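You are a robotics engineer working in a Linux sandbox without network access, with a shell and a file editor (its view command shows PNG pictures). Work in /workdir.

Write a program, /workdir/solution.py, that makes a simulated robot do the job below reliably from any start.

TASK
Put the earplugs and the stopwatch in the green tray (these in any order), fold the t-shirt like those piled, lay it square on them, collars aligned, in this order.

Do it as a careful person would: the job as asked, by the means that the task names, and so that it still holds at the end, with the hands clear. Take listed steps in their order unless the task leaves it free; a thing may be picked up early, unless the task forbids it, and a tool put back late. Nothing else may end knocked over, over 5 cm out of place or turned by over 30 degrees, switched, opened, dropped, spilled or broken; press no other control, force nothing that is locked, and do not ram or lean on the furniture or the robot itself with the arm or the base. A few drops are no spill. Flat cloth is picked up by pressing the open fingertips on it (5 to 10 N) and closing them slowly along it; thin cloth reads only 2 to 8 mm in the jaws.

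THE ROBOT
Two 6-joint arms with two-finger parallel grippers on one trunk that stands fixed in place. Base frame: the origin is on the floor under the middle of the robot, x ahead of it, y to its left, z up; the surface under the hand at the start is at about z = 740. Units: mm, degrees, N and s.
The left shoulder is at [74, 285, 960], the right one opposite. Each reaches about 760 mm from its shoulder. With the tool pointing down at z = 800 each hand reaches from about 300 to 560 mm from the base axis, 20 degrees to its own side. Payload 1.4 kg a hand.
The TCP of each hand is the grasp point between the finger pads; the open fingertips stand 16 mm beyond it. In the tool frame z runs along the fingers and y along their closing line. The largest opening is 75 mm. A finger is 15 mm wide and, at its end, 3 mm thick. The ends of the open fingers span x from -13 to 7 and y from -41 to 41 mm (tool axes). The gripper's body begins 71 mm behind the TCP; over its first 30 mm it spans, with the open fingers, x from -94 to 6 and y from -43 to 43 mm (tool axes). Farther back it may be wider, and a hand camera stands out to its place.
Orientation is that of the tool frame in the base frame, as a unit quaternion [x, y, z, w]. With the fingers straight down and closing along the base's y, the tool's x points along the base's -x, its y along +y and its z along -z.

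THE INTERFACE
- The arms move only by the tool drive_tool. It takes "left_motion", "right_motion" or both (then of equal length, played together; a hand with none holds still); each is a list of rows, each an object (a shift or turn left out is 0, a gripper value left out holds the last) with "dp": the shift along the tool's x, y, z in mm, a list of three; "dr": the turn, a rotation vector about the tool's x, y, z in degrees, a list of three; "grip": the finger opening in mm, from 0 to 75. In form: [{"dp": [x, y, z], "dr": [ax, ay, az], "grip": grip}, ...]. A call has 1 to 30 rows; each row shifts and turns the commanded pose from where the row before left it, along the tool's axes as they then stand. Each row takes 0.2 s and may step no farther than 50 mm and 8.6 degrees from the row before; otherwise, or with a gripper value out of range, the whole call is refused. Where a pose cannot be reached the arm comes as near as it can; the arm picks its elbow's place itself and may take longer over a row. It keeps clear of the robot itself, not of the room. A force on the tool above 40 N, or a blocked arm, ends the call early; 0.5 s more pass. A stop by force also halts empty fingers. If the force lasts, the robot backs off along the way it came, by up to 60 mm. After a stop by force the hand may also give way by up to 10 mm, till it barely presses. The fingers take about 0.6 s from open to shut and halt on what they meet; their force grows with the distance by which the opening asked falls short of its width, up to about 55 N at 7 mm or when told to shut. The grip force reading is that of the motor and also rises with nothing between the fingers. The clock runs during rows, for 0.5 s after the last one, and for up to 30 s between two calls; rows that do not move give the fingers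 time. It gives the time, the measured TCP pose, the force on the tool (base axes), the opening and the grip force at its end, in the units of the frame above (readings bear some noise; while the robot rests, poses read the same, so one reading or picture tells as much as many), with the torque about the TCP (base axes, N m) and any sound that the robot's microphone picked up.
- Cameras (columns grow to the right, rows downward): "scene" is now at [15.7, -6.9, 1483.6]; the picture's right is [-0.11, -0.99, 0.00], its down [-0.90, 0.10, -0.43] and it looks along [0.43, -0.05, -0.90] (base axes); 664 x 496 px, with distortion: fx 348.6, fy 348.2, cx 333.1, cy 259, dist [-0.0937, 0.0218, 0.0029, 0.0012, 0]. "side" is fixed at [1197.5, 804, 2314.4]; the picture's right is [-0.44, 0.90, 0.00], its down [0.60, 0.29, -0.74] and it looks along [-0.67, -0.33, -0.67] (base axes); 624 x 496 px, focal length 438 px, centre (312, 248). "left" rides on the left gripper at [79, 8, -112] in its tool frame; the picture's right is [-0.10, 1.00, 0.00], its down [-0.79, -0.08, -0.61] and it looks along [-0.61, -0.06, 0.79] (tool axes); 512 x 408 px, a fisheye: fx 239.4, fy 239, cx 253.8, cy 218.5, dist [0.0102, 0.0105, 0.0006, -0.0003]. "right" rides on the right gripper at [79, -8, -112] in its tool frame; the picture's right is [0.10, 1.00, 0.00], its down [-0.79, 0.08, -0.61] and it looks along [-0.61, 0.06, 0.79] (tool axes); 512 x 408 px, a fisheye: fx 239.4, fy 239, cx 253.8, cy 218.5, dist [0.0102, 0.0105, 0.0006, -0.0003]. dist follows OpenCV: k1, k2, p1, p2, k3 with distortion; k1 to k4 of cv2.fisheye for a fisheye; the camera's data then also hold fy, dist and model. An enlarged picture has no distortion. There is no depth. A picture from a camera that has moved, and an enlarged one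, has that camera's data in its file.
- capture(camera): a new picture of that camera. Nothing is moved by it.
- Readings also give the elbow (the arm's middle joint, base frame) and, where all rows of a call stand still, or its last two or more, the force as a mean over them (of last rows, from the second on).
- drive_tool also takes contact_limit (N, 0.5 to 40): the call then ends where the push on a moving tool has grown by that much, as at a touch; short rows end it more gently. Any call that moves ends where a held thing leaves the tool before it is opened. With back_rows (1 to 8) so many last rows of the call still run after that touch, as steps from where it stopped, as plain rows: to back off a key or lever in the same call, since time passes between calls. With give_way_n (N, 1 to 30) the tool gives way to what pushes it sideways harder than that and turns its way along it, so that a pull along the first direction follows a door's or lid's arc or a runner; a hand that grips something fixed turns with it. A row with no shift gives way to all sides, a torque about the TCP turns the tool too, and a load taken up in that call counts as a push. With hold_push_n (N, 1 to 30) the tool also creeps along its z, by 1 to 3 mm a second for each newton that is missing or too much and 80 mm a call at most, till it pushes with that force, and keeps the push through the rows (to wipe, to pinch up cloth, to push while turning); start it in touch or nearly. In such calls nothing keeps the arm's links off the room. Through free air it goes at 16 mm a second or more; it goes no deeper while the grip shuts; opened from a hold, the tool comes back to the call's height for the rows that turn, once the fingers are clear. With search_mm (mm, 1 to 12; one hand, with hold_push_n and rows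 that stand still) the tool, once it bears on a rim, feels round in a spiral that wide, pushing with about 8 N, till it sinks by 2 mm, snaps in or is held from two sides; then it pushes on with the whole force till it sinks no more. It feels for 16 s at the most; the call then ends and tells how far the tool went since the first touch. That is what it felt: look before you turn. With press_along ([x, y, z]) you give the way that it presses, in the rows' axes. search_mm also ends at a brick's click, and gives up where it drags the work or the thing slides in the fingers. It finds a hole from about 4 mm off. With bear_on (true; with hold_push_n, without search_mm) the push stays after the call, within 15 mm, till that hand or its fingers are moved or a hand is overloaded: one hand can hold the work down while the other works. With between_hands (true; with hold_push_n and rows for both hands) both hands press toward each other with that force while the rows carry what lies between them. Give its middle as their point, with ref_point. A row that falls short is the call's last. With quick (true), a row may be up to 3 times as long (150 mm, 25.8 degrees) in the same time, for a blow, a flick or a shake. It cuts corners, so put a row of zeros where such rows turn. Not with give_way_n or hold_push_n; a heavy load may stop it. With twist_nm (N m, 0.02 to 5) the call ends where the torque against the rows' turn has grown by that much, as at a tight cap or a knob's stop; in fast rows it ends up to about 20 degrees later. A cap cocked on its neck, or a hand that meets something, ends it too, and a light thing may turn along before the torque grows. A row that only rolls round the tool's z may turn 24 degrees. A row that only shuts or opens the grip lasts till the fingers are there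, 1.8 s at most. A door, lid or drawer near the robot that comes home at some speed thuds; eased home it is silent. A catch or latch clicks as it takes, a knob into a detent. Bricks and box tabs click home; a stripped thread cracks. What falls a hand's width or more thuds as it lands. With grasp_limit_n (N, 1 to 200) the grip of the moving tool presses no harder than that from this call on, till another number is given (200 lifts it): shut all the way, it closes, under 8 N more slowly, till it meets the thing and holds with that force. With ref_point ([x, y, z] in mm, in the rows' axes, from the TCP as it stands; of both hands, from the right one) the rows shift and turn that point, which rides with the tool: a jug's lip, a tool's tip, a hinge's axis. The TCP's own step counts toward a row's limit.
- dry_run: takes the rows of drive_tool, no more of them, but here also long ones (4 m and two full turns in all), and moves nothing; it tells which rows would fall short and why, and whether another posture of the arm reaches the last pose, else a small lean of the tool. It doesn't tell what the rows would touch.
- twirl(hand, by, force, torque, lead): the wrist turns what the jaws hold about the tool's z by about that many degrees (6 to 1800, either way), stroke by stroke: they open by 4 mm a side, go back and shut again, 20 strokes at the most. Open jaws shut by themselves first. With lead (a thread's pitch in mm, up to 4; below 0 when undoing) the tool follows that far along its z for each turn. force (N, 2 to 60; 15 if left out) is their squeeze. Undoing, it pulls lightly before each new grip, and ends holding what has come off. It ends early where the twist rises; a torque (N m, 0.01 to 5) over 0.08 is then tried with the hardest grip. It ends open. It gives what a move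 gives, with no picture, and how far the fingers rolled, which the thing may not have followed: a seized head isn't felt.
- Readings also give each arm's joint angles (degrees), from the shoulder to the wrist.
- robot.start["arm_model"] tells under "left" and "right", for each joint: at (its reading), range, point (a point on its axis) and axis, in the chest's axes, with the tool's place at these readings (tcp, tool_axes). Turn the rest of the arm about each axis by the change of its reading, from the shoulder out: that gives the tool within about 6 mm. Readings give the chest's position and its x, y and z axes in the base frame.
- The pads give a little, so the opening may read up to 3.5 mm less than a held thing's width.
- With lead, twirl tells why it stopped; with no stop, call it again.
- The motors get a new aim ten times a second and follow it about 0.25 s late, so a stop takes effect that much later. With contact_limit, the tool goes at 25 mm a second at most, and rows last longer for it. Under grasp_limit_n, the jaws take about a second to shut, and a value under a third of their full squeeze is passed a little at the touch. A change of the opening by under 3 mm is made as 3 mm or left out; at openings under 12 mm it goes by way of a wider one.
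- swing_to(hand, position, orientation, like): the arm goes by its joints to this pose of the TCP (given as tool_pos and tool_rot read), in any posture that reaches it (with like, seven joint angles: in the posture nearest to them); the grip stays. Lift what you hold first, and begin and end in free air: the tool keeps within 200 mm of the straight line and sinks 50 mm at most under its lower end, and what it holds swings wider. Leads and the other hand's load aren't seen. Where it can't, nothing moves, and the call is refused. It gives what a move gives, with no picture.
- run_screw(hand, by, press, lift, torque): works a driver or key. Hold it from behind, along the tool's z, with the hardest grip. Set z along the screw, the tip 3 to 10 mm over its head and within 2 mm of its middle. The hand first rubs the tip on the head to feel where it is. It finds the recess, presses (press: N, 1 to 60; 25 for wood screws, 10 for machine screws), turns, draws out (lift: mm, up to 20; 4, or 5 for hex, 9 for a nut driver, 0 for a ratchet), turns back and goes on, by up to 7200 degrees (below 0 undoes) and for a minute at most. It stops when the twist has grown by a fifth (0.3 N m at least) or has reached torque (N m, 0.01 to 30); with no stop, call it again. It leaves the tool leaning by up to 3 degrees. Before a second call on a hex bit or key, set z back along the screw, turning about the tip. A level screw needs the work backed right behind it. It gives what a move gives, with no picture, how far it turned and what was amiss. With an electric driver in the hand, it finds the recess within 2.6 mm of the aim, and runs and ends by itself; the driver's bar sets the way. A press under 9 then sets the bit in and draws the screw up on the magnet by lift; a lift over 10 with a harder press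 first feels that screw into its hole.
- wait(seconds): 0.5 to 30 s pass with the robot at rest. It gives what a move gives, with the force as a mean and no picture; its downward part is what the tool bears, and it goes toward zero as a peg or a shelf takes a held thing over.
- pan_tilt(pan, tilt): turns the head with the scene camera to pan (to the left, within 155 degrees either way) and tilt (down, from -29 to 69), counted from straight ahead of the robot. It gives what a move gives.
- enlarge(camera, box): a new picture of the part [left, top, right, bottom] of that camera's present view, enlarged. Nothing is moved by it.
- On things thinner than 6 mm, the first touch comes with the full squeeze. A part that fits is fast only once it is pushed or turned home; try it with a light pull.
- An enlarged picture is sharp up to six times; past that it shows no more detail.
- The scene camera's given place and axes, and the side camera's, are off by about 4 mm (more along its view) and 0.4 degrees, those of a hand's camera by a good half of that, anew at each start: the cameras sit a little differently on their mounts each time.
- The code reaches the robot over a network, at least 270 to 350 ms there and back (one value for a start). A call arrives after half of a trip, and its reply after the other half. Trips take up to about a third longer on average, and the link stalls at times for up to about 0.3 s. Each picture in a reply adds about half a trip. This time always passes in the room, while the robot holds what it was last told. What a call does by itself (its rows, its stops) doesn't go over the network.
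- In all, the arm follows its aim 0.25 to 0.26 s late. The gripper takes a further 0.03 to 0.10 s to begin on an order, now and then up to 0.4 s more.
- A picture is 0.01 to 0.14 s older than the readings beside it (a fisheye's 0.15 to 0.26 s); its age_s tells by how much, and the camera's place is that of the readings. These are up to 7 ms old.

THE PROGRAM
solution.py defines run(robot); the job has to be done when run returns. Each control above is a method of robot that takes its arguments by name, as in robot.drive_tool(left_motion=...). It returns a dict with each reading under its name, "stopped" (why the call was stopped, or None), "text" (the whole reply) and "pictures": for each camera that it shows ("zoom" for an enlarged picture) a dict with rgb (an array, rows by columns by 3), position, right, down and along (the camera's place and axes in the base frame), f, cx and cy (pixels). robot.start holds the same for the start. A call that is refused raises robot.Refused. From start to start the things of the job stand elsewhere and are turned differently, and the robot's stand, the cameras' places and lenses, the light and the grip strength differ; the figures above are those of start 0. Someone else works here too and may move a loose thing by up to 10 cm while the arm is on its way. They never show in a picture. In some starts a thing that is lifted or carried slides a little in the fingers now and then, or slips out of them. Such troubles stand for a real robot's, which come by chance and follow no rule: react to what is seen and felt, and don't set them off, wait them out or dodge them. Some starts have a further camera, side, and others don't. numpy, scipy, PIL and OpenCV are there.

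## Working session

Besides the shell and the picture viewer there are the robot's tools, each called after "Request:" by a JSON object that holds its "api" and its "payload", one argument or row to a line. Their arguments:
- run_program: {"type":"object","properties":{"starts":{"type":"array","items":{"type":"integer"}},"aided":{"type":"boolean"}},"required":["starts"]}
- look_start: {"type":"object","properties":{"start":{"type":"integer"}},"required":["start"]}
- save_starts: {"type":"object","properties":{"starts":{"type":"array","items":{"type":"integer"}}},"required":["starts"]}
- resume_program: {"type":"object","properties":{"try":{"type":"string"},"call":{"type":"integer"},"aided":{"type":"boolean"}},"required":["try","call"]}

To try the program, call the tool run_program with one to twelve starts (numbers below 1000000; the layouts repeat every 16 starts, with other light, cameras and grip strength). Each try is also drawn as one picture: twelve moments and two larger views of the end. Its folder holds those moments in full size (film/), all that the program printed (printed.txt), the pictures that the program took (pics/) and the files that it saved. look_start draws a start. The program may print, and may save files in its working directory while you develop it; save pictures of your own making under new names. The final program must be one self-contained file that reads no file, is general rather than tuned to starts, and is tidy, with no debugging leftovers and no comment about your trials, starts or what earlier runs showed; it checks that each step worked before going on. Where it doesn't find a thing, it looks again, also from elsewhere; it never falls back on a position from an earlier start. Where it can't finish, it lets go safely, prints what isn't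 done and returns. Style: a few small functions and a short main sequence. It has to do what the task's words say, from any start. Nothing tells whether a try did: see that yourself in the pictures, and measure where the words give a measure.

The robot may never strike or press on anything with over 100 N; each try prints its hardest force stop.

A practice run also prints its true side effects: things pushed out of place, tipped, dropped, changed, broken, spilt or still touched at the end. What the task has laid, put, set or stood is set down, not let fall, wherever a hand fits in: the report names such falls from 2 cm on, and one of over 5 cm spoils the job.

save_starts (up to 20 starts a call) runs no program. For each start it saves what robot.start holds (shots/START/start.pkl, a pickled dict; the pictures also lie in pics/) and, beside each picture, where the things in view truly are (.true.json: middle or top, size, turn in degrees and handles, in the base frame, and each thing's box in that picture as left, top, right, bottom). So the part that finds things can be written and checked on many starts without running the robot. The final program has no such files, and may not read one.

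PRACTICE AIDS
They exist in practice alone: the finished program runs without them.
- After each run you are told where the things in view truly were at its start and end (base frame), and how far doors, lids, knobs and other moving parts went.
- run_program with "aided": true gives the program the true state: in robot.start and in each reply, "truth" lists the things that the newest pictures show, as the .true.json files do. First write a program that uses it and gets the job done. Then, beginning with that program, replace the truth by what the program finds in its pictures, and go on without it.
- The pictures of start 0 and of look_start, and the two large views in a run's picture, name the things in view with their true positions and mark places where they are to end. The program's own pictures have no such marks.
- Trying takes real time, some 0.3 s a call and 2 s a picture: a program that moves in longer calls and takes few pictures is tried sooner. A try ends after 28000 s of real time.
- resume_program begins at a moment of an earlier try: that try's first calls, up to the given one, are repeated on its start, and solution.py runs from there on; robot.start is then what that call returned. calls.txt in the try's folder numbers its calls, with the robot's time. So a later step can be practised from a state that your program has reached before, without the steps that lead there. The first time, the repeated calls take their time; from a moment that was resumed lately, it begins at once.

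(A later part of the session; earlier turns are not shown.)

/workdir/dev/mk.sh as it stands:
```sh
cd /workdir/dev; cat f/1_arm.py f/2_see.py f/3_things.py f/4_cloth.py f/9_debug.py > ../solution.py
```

```bash
cd /workdir/dev; cat f/4_cloth.py; cat f/9_debug.py
```

```text
# ---------------------------------------------------------------- handling cloth

HALF_WIDTH = 104  # from the shirt's middle line to each lengthwise fold
ROLL = np.eye(6)[5]  # a slight roll keeps a row from waiting for the fingers


def stances(held, outs, yaws, opening):
    """Orientations with level fingertips and well bent elbows that face about yaws, or else close along outs."""
    twist, lean = (grid.ravel() for grid in np.meshgrid(np.arange(-180., 180, 4), np.arange(-60., 61, 2)))
    askew = abs(twist if yaws else (twist + 90) % 180 - 90)
    rots, beside = {}, None
    for hand in 2 * list(held):
        options = tool((yaws[hand] if yaws else heading(outs[hand]) - 90) + twist, lean)
        q, price = strain(hand, held[hand] + outs[hand] * opening / 4, options, sink=28, beside=beside)
        best = np.argmin(price + np.hypot(3 * askew, lean) + .05 * abs(q[:, 5]) + 1.5 * np.maximum(55 - q[:, 2], 0))
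        rots[hand], beside = options[best], q[best] if len(held) == 2 else None
    return rots


def close_on(arms, at, hands, opening, stack):
    """Presses the open fingertips on the cloth and closes them slowly. at(hand, height, gap) gives the joint angles."""
    def pressed(force, gap=opening, roll=0):
        q = {h: at(h, 0, gap) for h in hands}
        return {h: landed[h] + q[h] + share * bearing(h, q[h], force) + roll * ROLL for h in hands}

    for share in (1, .85, .7):
        arms.go(*[{**{h: at(h, z + stack) for h in hands}, 'step': 30, 'grip': opening} for z in (60, 28)])
        arms.go({**{h: arms.steered(h, at(h, 16 + stack)) for h in hands}, 'rows': 2})
        landed = {h: arms.steered(h, at(h, -3)) - at(h, 0) for h in hands}
        if arms.go(*[{**pressed(force), 'rows': 2} for force in (0, 3, 8)], {'rows': 1}):
            break
    gaps = [*np.linspace(opening, 13, int(opening / 7) + 1)[1:], 0, 0, 0]
    if not arms.go(*[{**pressed(8, max(gap - 4, 6), .3 * (-1) ** i), 'grip': gap} for i, gap in enumerate(gaps)]):
        arms.go({**pressed(3, 6), 'grip': 0, 'rows': 4})


def pinch(arms, outline, held, outs, opening, yaws=None, sweep=0, stack=0, least=1):
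    """Pinches an edge: one fingertip presses on held, the other comes in from the side outs. Gives the hands' errors.

    The inner fingertip stands higher by stack and stays in place if sweep is 1. A hand whose grip reads less than
    least tries again, deeper in and on a stack also steeper, and its entry in held follows.
    """
    hands, rots = list(held), stances(held, outs, yaws, opening)
    spots = {h: held[h] + outs[h] * opening / 2 for h in hands}
    arms.travel(postures({h: spots[h] + UP * 90 for h in hands}, rots), grip=opening)
    level, trust = (CLOTH + 11, .7) if stack else (CLOTH + 2, 1)
    errors = {h: trust * hand_error(arms, h, outline, level) for h in hands}
    touch = {h: spots[h] - errors[h][:3] + UP * (1 + 9 * abs(rots[h][2, 0]) + stack / 3) for h in hands}
    for h in hands:
        beside = solve(other(h), touch[other(h)], rots[other(h)]) if len(hands) == 2 else None
        righted = turn(-.7 * errors[h][3:]) @ rots[h]
        rots[h] = nearest(h, touch[h], righted, level=True, opening=opening, sink=28, margin=3, beside=beside)

    def at(h, z, gap=opening):
        tilt = turn(left_of(outs[h]), np.degrees(np.arcsin(stack / max(gap, 22))))
        return solve(h, touch[h] + UP * z - outs[h] * sweep * (opening - gap) / 2, tilt @ rots[h])

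    close_on(arms, at, hands, opening, stack)
    for deeper in (5, 5, 5) if stack else (9, 7):
        weak = [h for h in hands if arms.gap(h) < least]
        if not weak:
            break
        arms.go(*[{**{h: arms.steered(h, at(h, 4, gap)) for h in weak}, 'grip': gap, 'rows': 2}
                  for gap in (16, opening / 2, opening)])
        for h in weak:
            touch[h], held[h] = touch[h] - outs[h] * deeper, held[h] - outs[h] * deeper
            rots[h] = turn(left_of(outs[h]), 5 if stack else 0) @ rots[h]
        close_on(arms, at, weak, opening, stack)
    check_grip(arms, {h: [touch[h] + UP * 10] for h in hands})
    return {h: errors[h][:3] for h in hands}


def check_grip(arms, ways):
    """If one of the hands holds no cloth, they go back down their ways, let go and park."""
    if any(arms.gap(hand) <= .6 for hand in ways):
        arms.follow({h: way[::-1] for h, way in ways.items()}, step=25)
        release(arms, {h: SIDES[h] * Y * 12 for h in ways})
        arms.park(ways)
        raise Missed


def release(arms, aways, opening=35, rise=10):
    """Opens the fingers on the laid cloth, draws each hand off along its way and lifts it."""
    tips = {h: arms.pose(h)[0] for h in aways}
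    ways = {h: [tips[h] + away + UP * rise, tips[h] + 1.3 * away + UP * 90] for h, away in aways.items()}
    off, up = arms.path(ways, opening=opening)
    loose = {h: arms.aim[h] + .5 * ROLL for h in aways}
    arms.go({**loose, 'grip': 16, 'rows': 2}, {**off, 'grip': opening, 'step': 18}, up)


def arc(start, end, height, count=8):
    t = np.radians(np.linspace(0, 180, count + 1)[1:])[:, None]
    return start + (end - start) * (1 - np.cos(t)) / 2 + UP * height * np.sin(t)


def abreast(way, across, errors):
    """The ways of two hands that go on either side of a middle way."""
    return {h: np.array(way) + side * np.array(across) - errors[h] for h, side in SIDES.items()}


# ---------------------------------------------------------------- folding

def draw_near(arms, outline, hem, u, sweep=0):
    """Draws the shirt by its hem toward the robot, so that the hands reach the collar."""
    v = left_of(u)
    outs = {h: side * v for h, side in SIDES.items()}
    held = {h: rim(outline, u, outs[h], hem @ u + 52) - outs[h] * 22 for h in SIDES}
    errors = pinch(arms, outline, held, outs, 40, dict.fromkeys(SIDES, heading(u)), sweep)
    middle, across = (held['left'] + held['right']) / 2, (held['left'] - held['right']) / 2 + 20 * (1 - sweep) * v
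    way = [middle + UP * 12, middle + UP * 14 - u * (hem[0] - PLATE_FRONT - 21)]
    arms.follow(abreast(way, across, errors), step=20)
    release(arms, {h: outs[h] * 10 for h in SIDES})
    arms.park(SIDES)


def fold_sleeve(arms, hand, outline, flat):
    """Turns one side of the shirt over onto its back, by the cuff."""
    side = SIDES[hand]
    w = side * left_of(flat.u)
    out, cuff = unit(heading(w) + 28 * side), extreme(GRID[outline], .26 * flat.u + w)
    held = cuff + side * left_of(out) * 24 - out * 24
    error = pinch(arms, with_hem(outline, flat), {hand: held}, {hand: out}, 40)[hand]
    flap = (held - cuff) @ w + flat.span - HALF_WIDTH
    way = arc(held + out * 20, held - w * (2 * flap - 5) + flat.u * 11 + UP * 18, .52 * flap - 9)
    arms.follow({hand: way - error}, end={hand: turn(UP, -45 * side) @ arms.pose(hand)[1]})
    release(arms, {hand: 0 * w}, rise=25)
    arms.park([hand])


def fold_corner(arms, hand, outline, flat, corner, line):
    """Turns in a corner of the hem that hasn't come along with the sleeve."""
    u = flat.u
    w = SIDES[hand] * left_of(u)
    held = rim(outline, u, w, max(corner @ u + 14, np.array([PLATE_FRONT + 64, corner[1], 0]) @ u)) - w * 22
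    error = pinch(arms, with_hem(outline, flat), {hand: held}, {hand: w}, 40)[hand]
    along = max(flat.hem @ u + 30, np.array([PLATE_FRONT + 62, flat.hem[1], 0]) @ u)
    end = at_z(u * along + w * (line - 63), CLOTH + 18)
    arms.follow({hand: arc(held + w * 20, end, 45, 6) - error})
    release(arms, {hand: 0 * w}, rise=25)
    arms.park([hand])


def fold_side(arms, hand, outline, flat, pile):
    """Folds one side in, till its edge is straight. Gives the new outline."""
    u = flat.u
    w = SIDES[hand] * left_of(u)
    for _ in range(4):
        points = GRID[outline]
        line = np.median([rim(outline, u, w, flat.hem @ u + along) @ w for along in range(280, 460, 20)])
        corner = extreme(points[points @ u[:2] < flat.hem @ u + 170], w)
        with suppress(Missed):
            if line - flat.hem @ w > HALF_WIDTH + 55:
                fold_sleeve(arms, hand, outline, flat)
            elif corner @ w - line > 22:
                fold_corner(arms, hand, outline, flat, corner, line)
            else:
                break
        outline = find_shirt(arms, pile)
    return outline


def fold_collar(arms, outline, top, u, pile):
    """Lifts the strip by its shoulders and turns it over, so that the collar lands on the hem."""
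    v, yaw, down = left_of(u), heading(u), 33
    outs = {h: unit(yaw + side * 55) for h, side in SIDES.items()}
    held = {h: rim(outline, u, side * v, top @ u - down) - side * v * 24 for h, side in SIDES.items()}
    yaws = {h: yaw - side * 35 for h, side in SIDES.items()}
    errors = pinch(arms, outline, held, outs, 46, yaws, sweep=.8, least=1.6)
    middle, across = (held['left'] + held['right']) / 2, v * ((held['left'] - held['right']) @ v / 2 + 4)
    flap, high = SHIRT_LENGTH / 2 - down + 7, 88

    def inward(twist, lean, toward):
        return {h: leaning(yaw - side * twist, lean, yaw - side * toward) for h, side in SIDES.items()}

    def lying():
        seen = np.any(cloth_patches(arms.look(*SHIRT_PLACE), pile, CLOTH + 2), 0)
        return seen, -end_line(seen, middle, -u)

    def over(places):
        hinge = at_z(u * (max(hem, PLATE_FRONT + 51) + down - 19 + flap) + v * (middle @ v + shift))
        return abreast([hinge + u * x + UP * z for x, z in places], across, {h: .6 * errors[h] for h in SIDES})

    up = abreast([middle + u * x + UP * z for x, z in ((5, 20), (25, 70), (45, 125))], across, errors)
    arms.follow(up, end=inward(65, 55, 60), step=30)
    check_grip(arms, up)
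    seen, hem = lying()
    shift = np.clip(np.mean([rim(seen, u, side * v, hem + 40) @ v for side in (1, -1)]) - middle @ v, -28, 28)
    slope = np.arcsin(high / flap)
    arms.follow(over([(130, 85), (80, 75), (30, 72), (-20, 75)]), end=inward(105, 62, 90), step=30)
    check_grip(arms, up)
    flat_hands = inward(112, 46, 100)
    taut = [(-70, 85), (-115, high + 2), (-155, high + 8), (-flap * np.cos(slope), high + 8)]
    arms.follow(over(taut), end=flat_hands, step=30)
    slid = np.clip(hem - lying()[1], 0, 50)
    hem -= slid
    slopes = slope * np.array([1.1 if slid > 8 else .9, .66, .33, 0])
    arms.follow(over([(-flap * np.cos(t), max(24, 8 + flap * np.sin(t))) for t in slopes]), end=flat_hands, step=25)
    release(arms, {h: side * v * 12 - u * 18 for h, side in SIDES.items()}, 36, 5)
    arms.park(SIDES)


def fold_in_half(arms, outline, pile):
    """Folds the strip in half, after drawing it nearer if a shoulder lies at the end of a hand's reach."""
    for _ in range(5):
        top, u, _ = long_axis(outline, X, .1, .88)
        far = max(distance(top + side * HALF_WIDTH * left_of(u), BASE[h]) for h, side in SIDES.items())
        hem = top - u * SHIRT_LENGTH
        with suppress(Missed):
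            if far > REACH - 72 and hem[0] > PLATE_FRONT + 33:
                draw_near(arms, outline, hem, u, sweep=.8)
            else:
                fold_collar(arms, outline, top, u, pile)
        outline = find_shirt(arms, pile)
        if np.ptp(GRID[outline] @ u[:2]) < .75 * SHIRT_LENGTH:
            return
    raise Unfinished('the shirt does not stay folded in half')


def fold_shirt(arms, pile):
    """Folds the face-down shirt: both sides onto its back, then in half."""
    for tries_left in (2, 1, 0):
        outline = find_shirt(arms, pile)
        flat = flat_frame(outline)
        if flat.hem[0] <= PLATE_FRONT + 41 or not tries_left:
            break
        with suppress(Missed):
            draw_near(arms, outline, flat.hem, flat.u)
    for hand in SIDES:
        outline = fold_side(arms, hand, outline, flat, pile)
    if long_axis(outline, X, .1, .88)[2] > pile.width + 70:
        raise Unfinished('the sides do not stay folded')
    fold_in_half(arms, outline, pile)


# ---------------------------------------------------------------- laying it on the pile

def folded(arms, pile):
    """The folded shirt's outline and box. Its print lies toward the fold, away from the collar."""
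    def spot(pic):
        patch = next(iter(cloth_patches(pic, pile, CLOTH + 11)), None)
        printed = None if patch is None else morph(solid(patch), cv2.MORPH_ERODE, 8) & ~patch
        if printed is not None and printed.sum() > 50:
            return solid(patch), packet(solid(patch), heading(GRID[solid(patch)].mean(0) - GRID[printed].mean(0)))

    return search(arms, 'front of the folded t-shirt', spot, SHIRT_PLACE)


def swing_round(arms, outline, shirt):
    """Tows the folded shirt by its fold through a half circle, so that its collar points away from the robot."""
    u, lead, radius, last = -shirt.u, 150, 45, 205
    v = left_of(u)
    held = rim(outline, v, u, shirt.middle @ v) - u * 36
    error = pinch(arms, outline, {'left': held}, {'left': u}, 50, {'left': heading(u) - 100}, sweep=.7, stack=4)['left']
    axle = held - u * lead
    lane = np.clip(OBSTACLES[TRAY.name][0][1] - 375, axle[1], max(axle[1], 70))
    entry = at_z([PLATE_FRONT + 124 + lead, lane])
    poses = [(axle + (entry - axle) * share, heading(u)) for share in (0, .5, 1)]
    poses += [(entry + v * radius + unit(t - 90) * radius, t) for t in np.linspace(heading(u), last, 10)[1:]]
    poses += [(poses[-1][0] + unit(float(last)) * 30 + Y * 10, last)]
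    way = [p + unit(float(t)) * lead + UP * 8 - error for p, t in poses]
    likes = []
    for tip, (_, t) in zip(way, poses):
        out, far = heading(tip - BASE['left']), distance(tip, BASE['left'])
        likes.append(leaning(min(t - 95, out + 106), np.clip((far - 420) / 5, 0, 35), out))
    arms.follow({'left': way}, likes={'left': likes}, step=25)
    release(arms, {'left': -X * 5}, 40, 20)
    arms.park(['left'])


def carry(arms, outline, shirt, pile):
    """Takes both halves at the sides near the collar, lets the shirt hang, and lays it on the pile fold first."""
    u, v, to, last = shirt.u, left_of(shirt.u), pile.u, left_of(pile.u)
    outs = {h: side * v for h, side in SIDES.items()}
    rims = {h: rim(outline, u, outs[h], shirt.middle @ u + shirt.length / 2 - 64) for h in SIDES}
    bite = np.clip(((rims['left'] - rims['right']) @ v - 114) / 2, 44, 62)
    held = {h: rims[h] - outs[h] * bite for h in SIDES}
    errors = pinch(arms, outline, held, outs, bite + 12, dict.fromkeys(SIDES, heading(u)), sweep=1, stack=5, least=5.6)
    middle, half = (held['left'] + held['right']) / 2, (held['left'] - held['right']) @ v / 2 + 6
    hang = (middle - shirt.middle) @ u + shirt.length / 2
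    end = pile.middle + to * (hang - shirt.length / 2 + 6) + last * ((middle - shirt.middle) @ v) / 2

    def within_reach(way, across):
        ways = abreast(way, across, {h: errors[h] * [1, 1, .3] for h in SIDES})
        back = np.maximum(np.linalg.norm(ways['left'] - BASE['left'], axis=1) - REACH, 0)[:, None] * [-1 / 3, 1, 0]
        return {'left': ways['left'] + back + UP * 12, 'right': ways['right'] + back}

    def outward(pitch, left, right):
        rolls = {'left': -left, 'right': right}
        return {h: turn(UP, heading(to)) @ turn(X, rolls[h]) @ tool(0, pitch) for h in SIDES}

    def curve(foot, ahead, shares):
        return [foot - ahead * hang * x + UP * (hang * z + 20) for x, z in shares]

    lift = curve(middle, u, ((0, 0), (.12, .3), (.3, .58), (.5, .85), (.6, 1.2)))
    arms.follow(abreast(lift, v * half, errors), step=40)
    check_grip(arms, abreast(lift, v * half, errors))
    above = end - to * (hang - 5) + UP * (hang + 25)
    above += to * max(0, PLATE_FRONT + 28 + half * abs(last[0]) - above[0])
    shares = np.array([.15, .3, .45, .6, .8, .97, 1])
    over = [lift[-1] + (above - lift[-1]) * [share ** 3, share, share] + UP * 30 * (share < 1) for share in shares]
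    across = half * unit(heading(v) + (heading(to) - heading(u)) * np.minimum(1, 1.5 * shares))
    ways = within_reach(over, across)
    arms.go(*arms.path(ways, end=outward(10, 35, 12), step=30), {'rows': 3})
    droop = {h: ways[h][-1][2] - arms.pose(h)[0][2] for h in SIDES}
    levelling = np.outer([1, 1, .7, .4, 0, 0], UP * np.clip(droop['left'] - droop['right'], -16, 16) / 2)
    lay = curve(end, to, ((.88, .88), (.74, .76), (.55, .6), (.36, .41), (.17, .2), (0, 0)))
    arms.follow(within_reach(lay, half * last + levelling), end=outward(25, 45, 25), step=30)
    release(arms, {'left': last * 30}, 34, 4 + 14 * abs(arms.pose('left')[1][2, 1]))
    release(arms, {'right': -last * 30}, 40, 4)
    arms.park(SIDES)


def lies_square(arms, pile):
    """Whether the pile is still about as large, and in the same place, with the shirt on it."""
    pic = arms.look(pile.middle, (200, 200))
    seen = patches(solid(blue(plan(pic, PILE_TOP + 14))) & solid(blue(plan(pic, CLOTH + 12))), 20000)
    if not seen:
        return False
    top = packet(seen[0], heading(pile.u))
    return distance(top.middle, pile.middle) <= 25 and top.length <= pile.length + 25 and top.width <= pile.width + 40


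def lay_on_pile(arms, pile):
    """Turns the folded shirt the way the piled ones lie, lays it on them and checks how it has landed."""
    for _ in range(5):
        outline, shirt = folded(arms, pile)
        with suppress(Missed):
            if abs(heading(shirt.u)) > 125:
                swing_round(arms, outline, shirt)
                continue
            pile = find_pile(arms)
            carry(arms, outline, shirt, pile)
            if not cloth_patches(arms.look(*SHIRT_PLACE), pile, CLOTH + 2, 20000):
                break
    else:
        raise Unfinished('the shirt is still on the table')
    if not lies_square(arms, pile):
        raise Unfinished('the shirt does not lie square on the pile')


# ---------------------------------------------------------------- the job

STEPS = (('put the earplugs and the stopwatch in the tray', stow_things),
         ('fold the t-shirt', fold_shirt),
         ('lay it square on the pile', lay_on_pile))


def run(robot):
    arms, to_do = Arms(robot), list(STEPS)
    try:
        arms.clear_view()
        pile = find_pile(arms)
        while to_do:
            to_do[0][1](arms, pile)
            to_do.pop(0)
    except Exception as trouble:
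        print(f'Stopped: {trouble}. Not done: {"; ".join(name for name, _ in to_do)}.')
        arms.let_go()


# ======== practice only
import json, sys, traceback
LOG = []
def tell(m):
    z = m[:, 2]
    return 'y%.0f l%.0f t%.0f' % (np.degrees(np.arctan2(-m[0, 1], m[1, 1])), np.degrees(np.arccos(-z[2].clip(-1, 1))), heading(z))
def ints(v): return ','.join(str(int(round(x))) for x in np.ravel(v))
def wrap(owner, name, after=None, before=None):
    get, put = (owner.get, owner.__setitem__) if isinstance(owner, dict) else (lambda n: getattr(owner, n), lambda n, f: setattr(owner, n, f))
    old = get(name)
    def new(*a, **k):
        if before: before(*a, **k)
        r = old(*a, **k)
        if after: after(r, *a, **k)
        return r
    put(name, new)
def callers():
    return '<'.join([f.name for f in traceback.extract_stack()[::-1] if f.name not in ('new', 'callers', 'went', 'go', 'follow', '<genexpr>', '<lambda>')][:2])
def went(ok, a, *stations, **k):
    if not ok: print('STOP', callers(), str(a.last['stopped'])[:90], 'reach' * ('out of reach' in a.last['text']), end=' | ')
    if a.last.get('sound') or a.last.get('sounds') or 'thud' in a.last['text']: print('SOUND', callers(), end=' ')
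    for h in SIDES:
        if any(h in s for s in stations):
            LOG.append(dict(tag=callers(), h=h, t=a.last['time_s'], aim=a.aim[h].tolist(), q=a.joints(h).tolist(), F=a.last[h + '_force'], gap=a.gap(h), grip=a.last[h + '_grasp_force']))
    json.dump(LOG, open('log.json', 'w'))
wrap(Arms, 'go', went)
G = globals()
def located(r, pic, thing, near=None, unsure=.1):
    if unsure > 1: print('see', r and ints(r.foot - near) + ('' if thing is EARPLUGS else '/%.0f' % r.yaw), end=' ')
def took(r, a, hand, thing, spot, goal):
    print('|', hand[0], thing.name[:4], ints(spot.foot[:2]), r and ints(r[0][1:]) + '>' + ints(r[1][1:]), 'gap', a.gap(hand), end=' ')
    if r: print('off', ints((a.pose(hand)[0] - hold_pose(hand, thing, *r[0])[0]) @ turn(UP, heading(r[0].foot - BASE[hand]))), end=' ')
def put(r, a, hand, hold, grip):
    print('put', ints(hold.foot), 'off', ints(a.pose(hand)[0] - held_pose(hand, hold, grip)[0]), 'F', ints(a.last[hand + '_force'][2]))
wrap(G, 'locate', located); wrap(G, 'take', took); wrap(G, 'set_down', put)
wrap(G, 'bring', lambda r, a, hand, *x: r or print('LOST', a.gap(hand)))
wrap(G, 'hand_error', lambda r, *x: r.any() or print('NOREG', end=' '))
wrap(G, 'pinch', lambda r, a, *x, **k: print(callers().split('<')[0][5:], *[a.gap(h) for h in r], *([ints(e) for e in r.values()] if k.get('stack') == 5 else []), end=' '))
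wrap(G, 'release', before=lambda a, aways, *x, **k: [print('end', h[0], a.gap(h), end=' ') for h in aways if a.gap(h) < 2])
wrap(G, 'fold_collar', before=lambda a, outline, top, *x: print('strip', ints([*top[:2], long_axis(outline, X, .1, .88)[2]]), end=' '))
wrap(G, 'packet', lambda r, *x: print('\npacket', ints([*r.middle[:2], heading(r.u), r.length, r.width]), end=' '))
wrap(G, 'find_pile', lambda r, *x: print('pile', ints([*r.middle[:2], heading(r.u), r.width]), end=' '))
_run = run
def run(robot):
    try:
        _run(robot)
    except Exception:
        print('Error', traceback.format_exc()[-500:])

wrap(G, 'close_on', lambda r, a, at, hands, *x: print('[' + ' '.join(h[0] + str(a.gap(h)) for h in hands) + ']', end=' ') if any(a.gap(h) < (5.6 if x[1] == 5 else 2.2) for h in hands) else None)


TRUTH = []
def noted(r, a, *x):
    pass
class Spy:
    def __init__(self, robot): self.r, self.start = robot, robot.start; self.note('start', robot.start)
    def note(self, name, r):
        if isinstance(r, dict) and r.get('truth') and (name in ('start', 'enlarge', 'capture')):
            TRUTH.append(dict(name=name, tag=[f.name for f in traceback.extract_stack() if f.name in G][1:], t=r.get('time_s'), truth=r['truth']))
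            json.dump(TRUTH, open('truth.json', 'w'), default=lambda o: np.asarray(o).tolist())
    def __getattr__(self, name):
        def call(**k):
            r = getattr(self.r, name)(**k); self.note(name, r); return r
        return call
_run2 = run
def run(robot):
    _run2(Spy(robot))
```

```bash
cd /workdir/dev; sh mk.sh; cp -r f f_029; python -c "import ast;ast.parse(open('/workdir/solution.py').read())"
```

```text
(no output)
```

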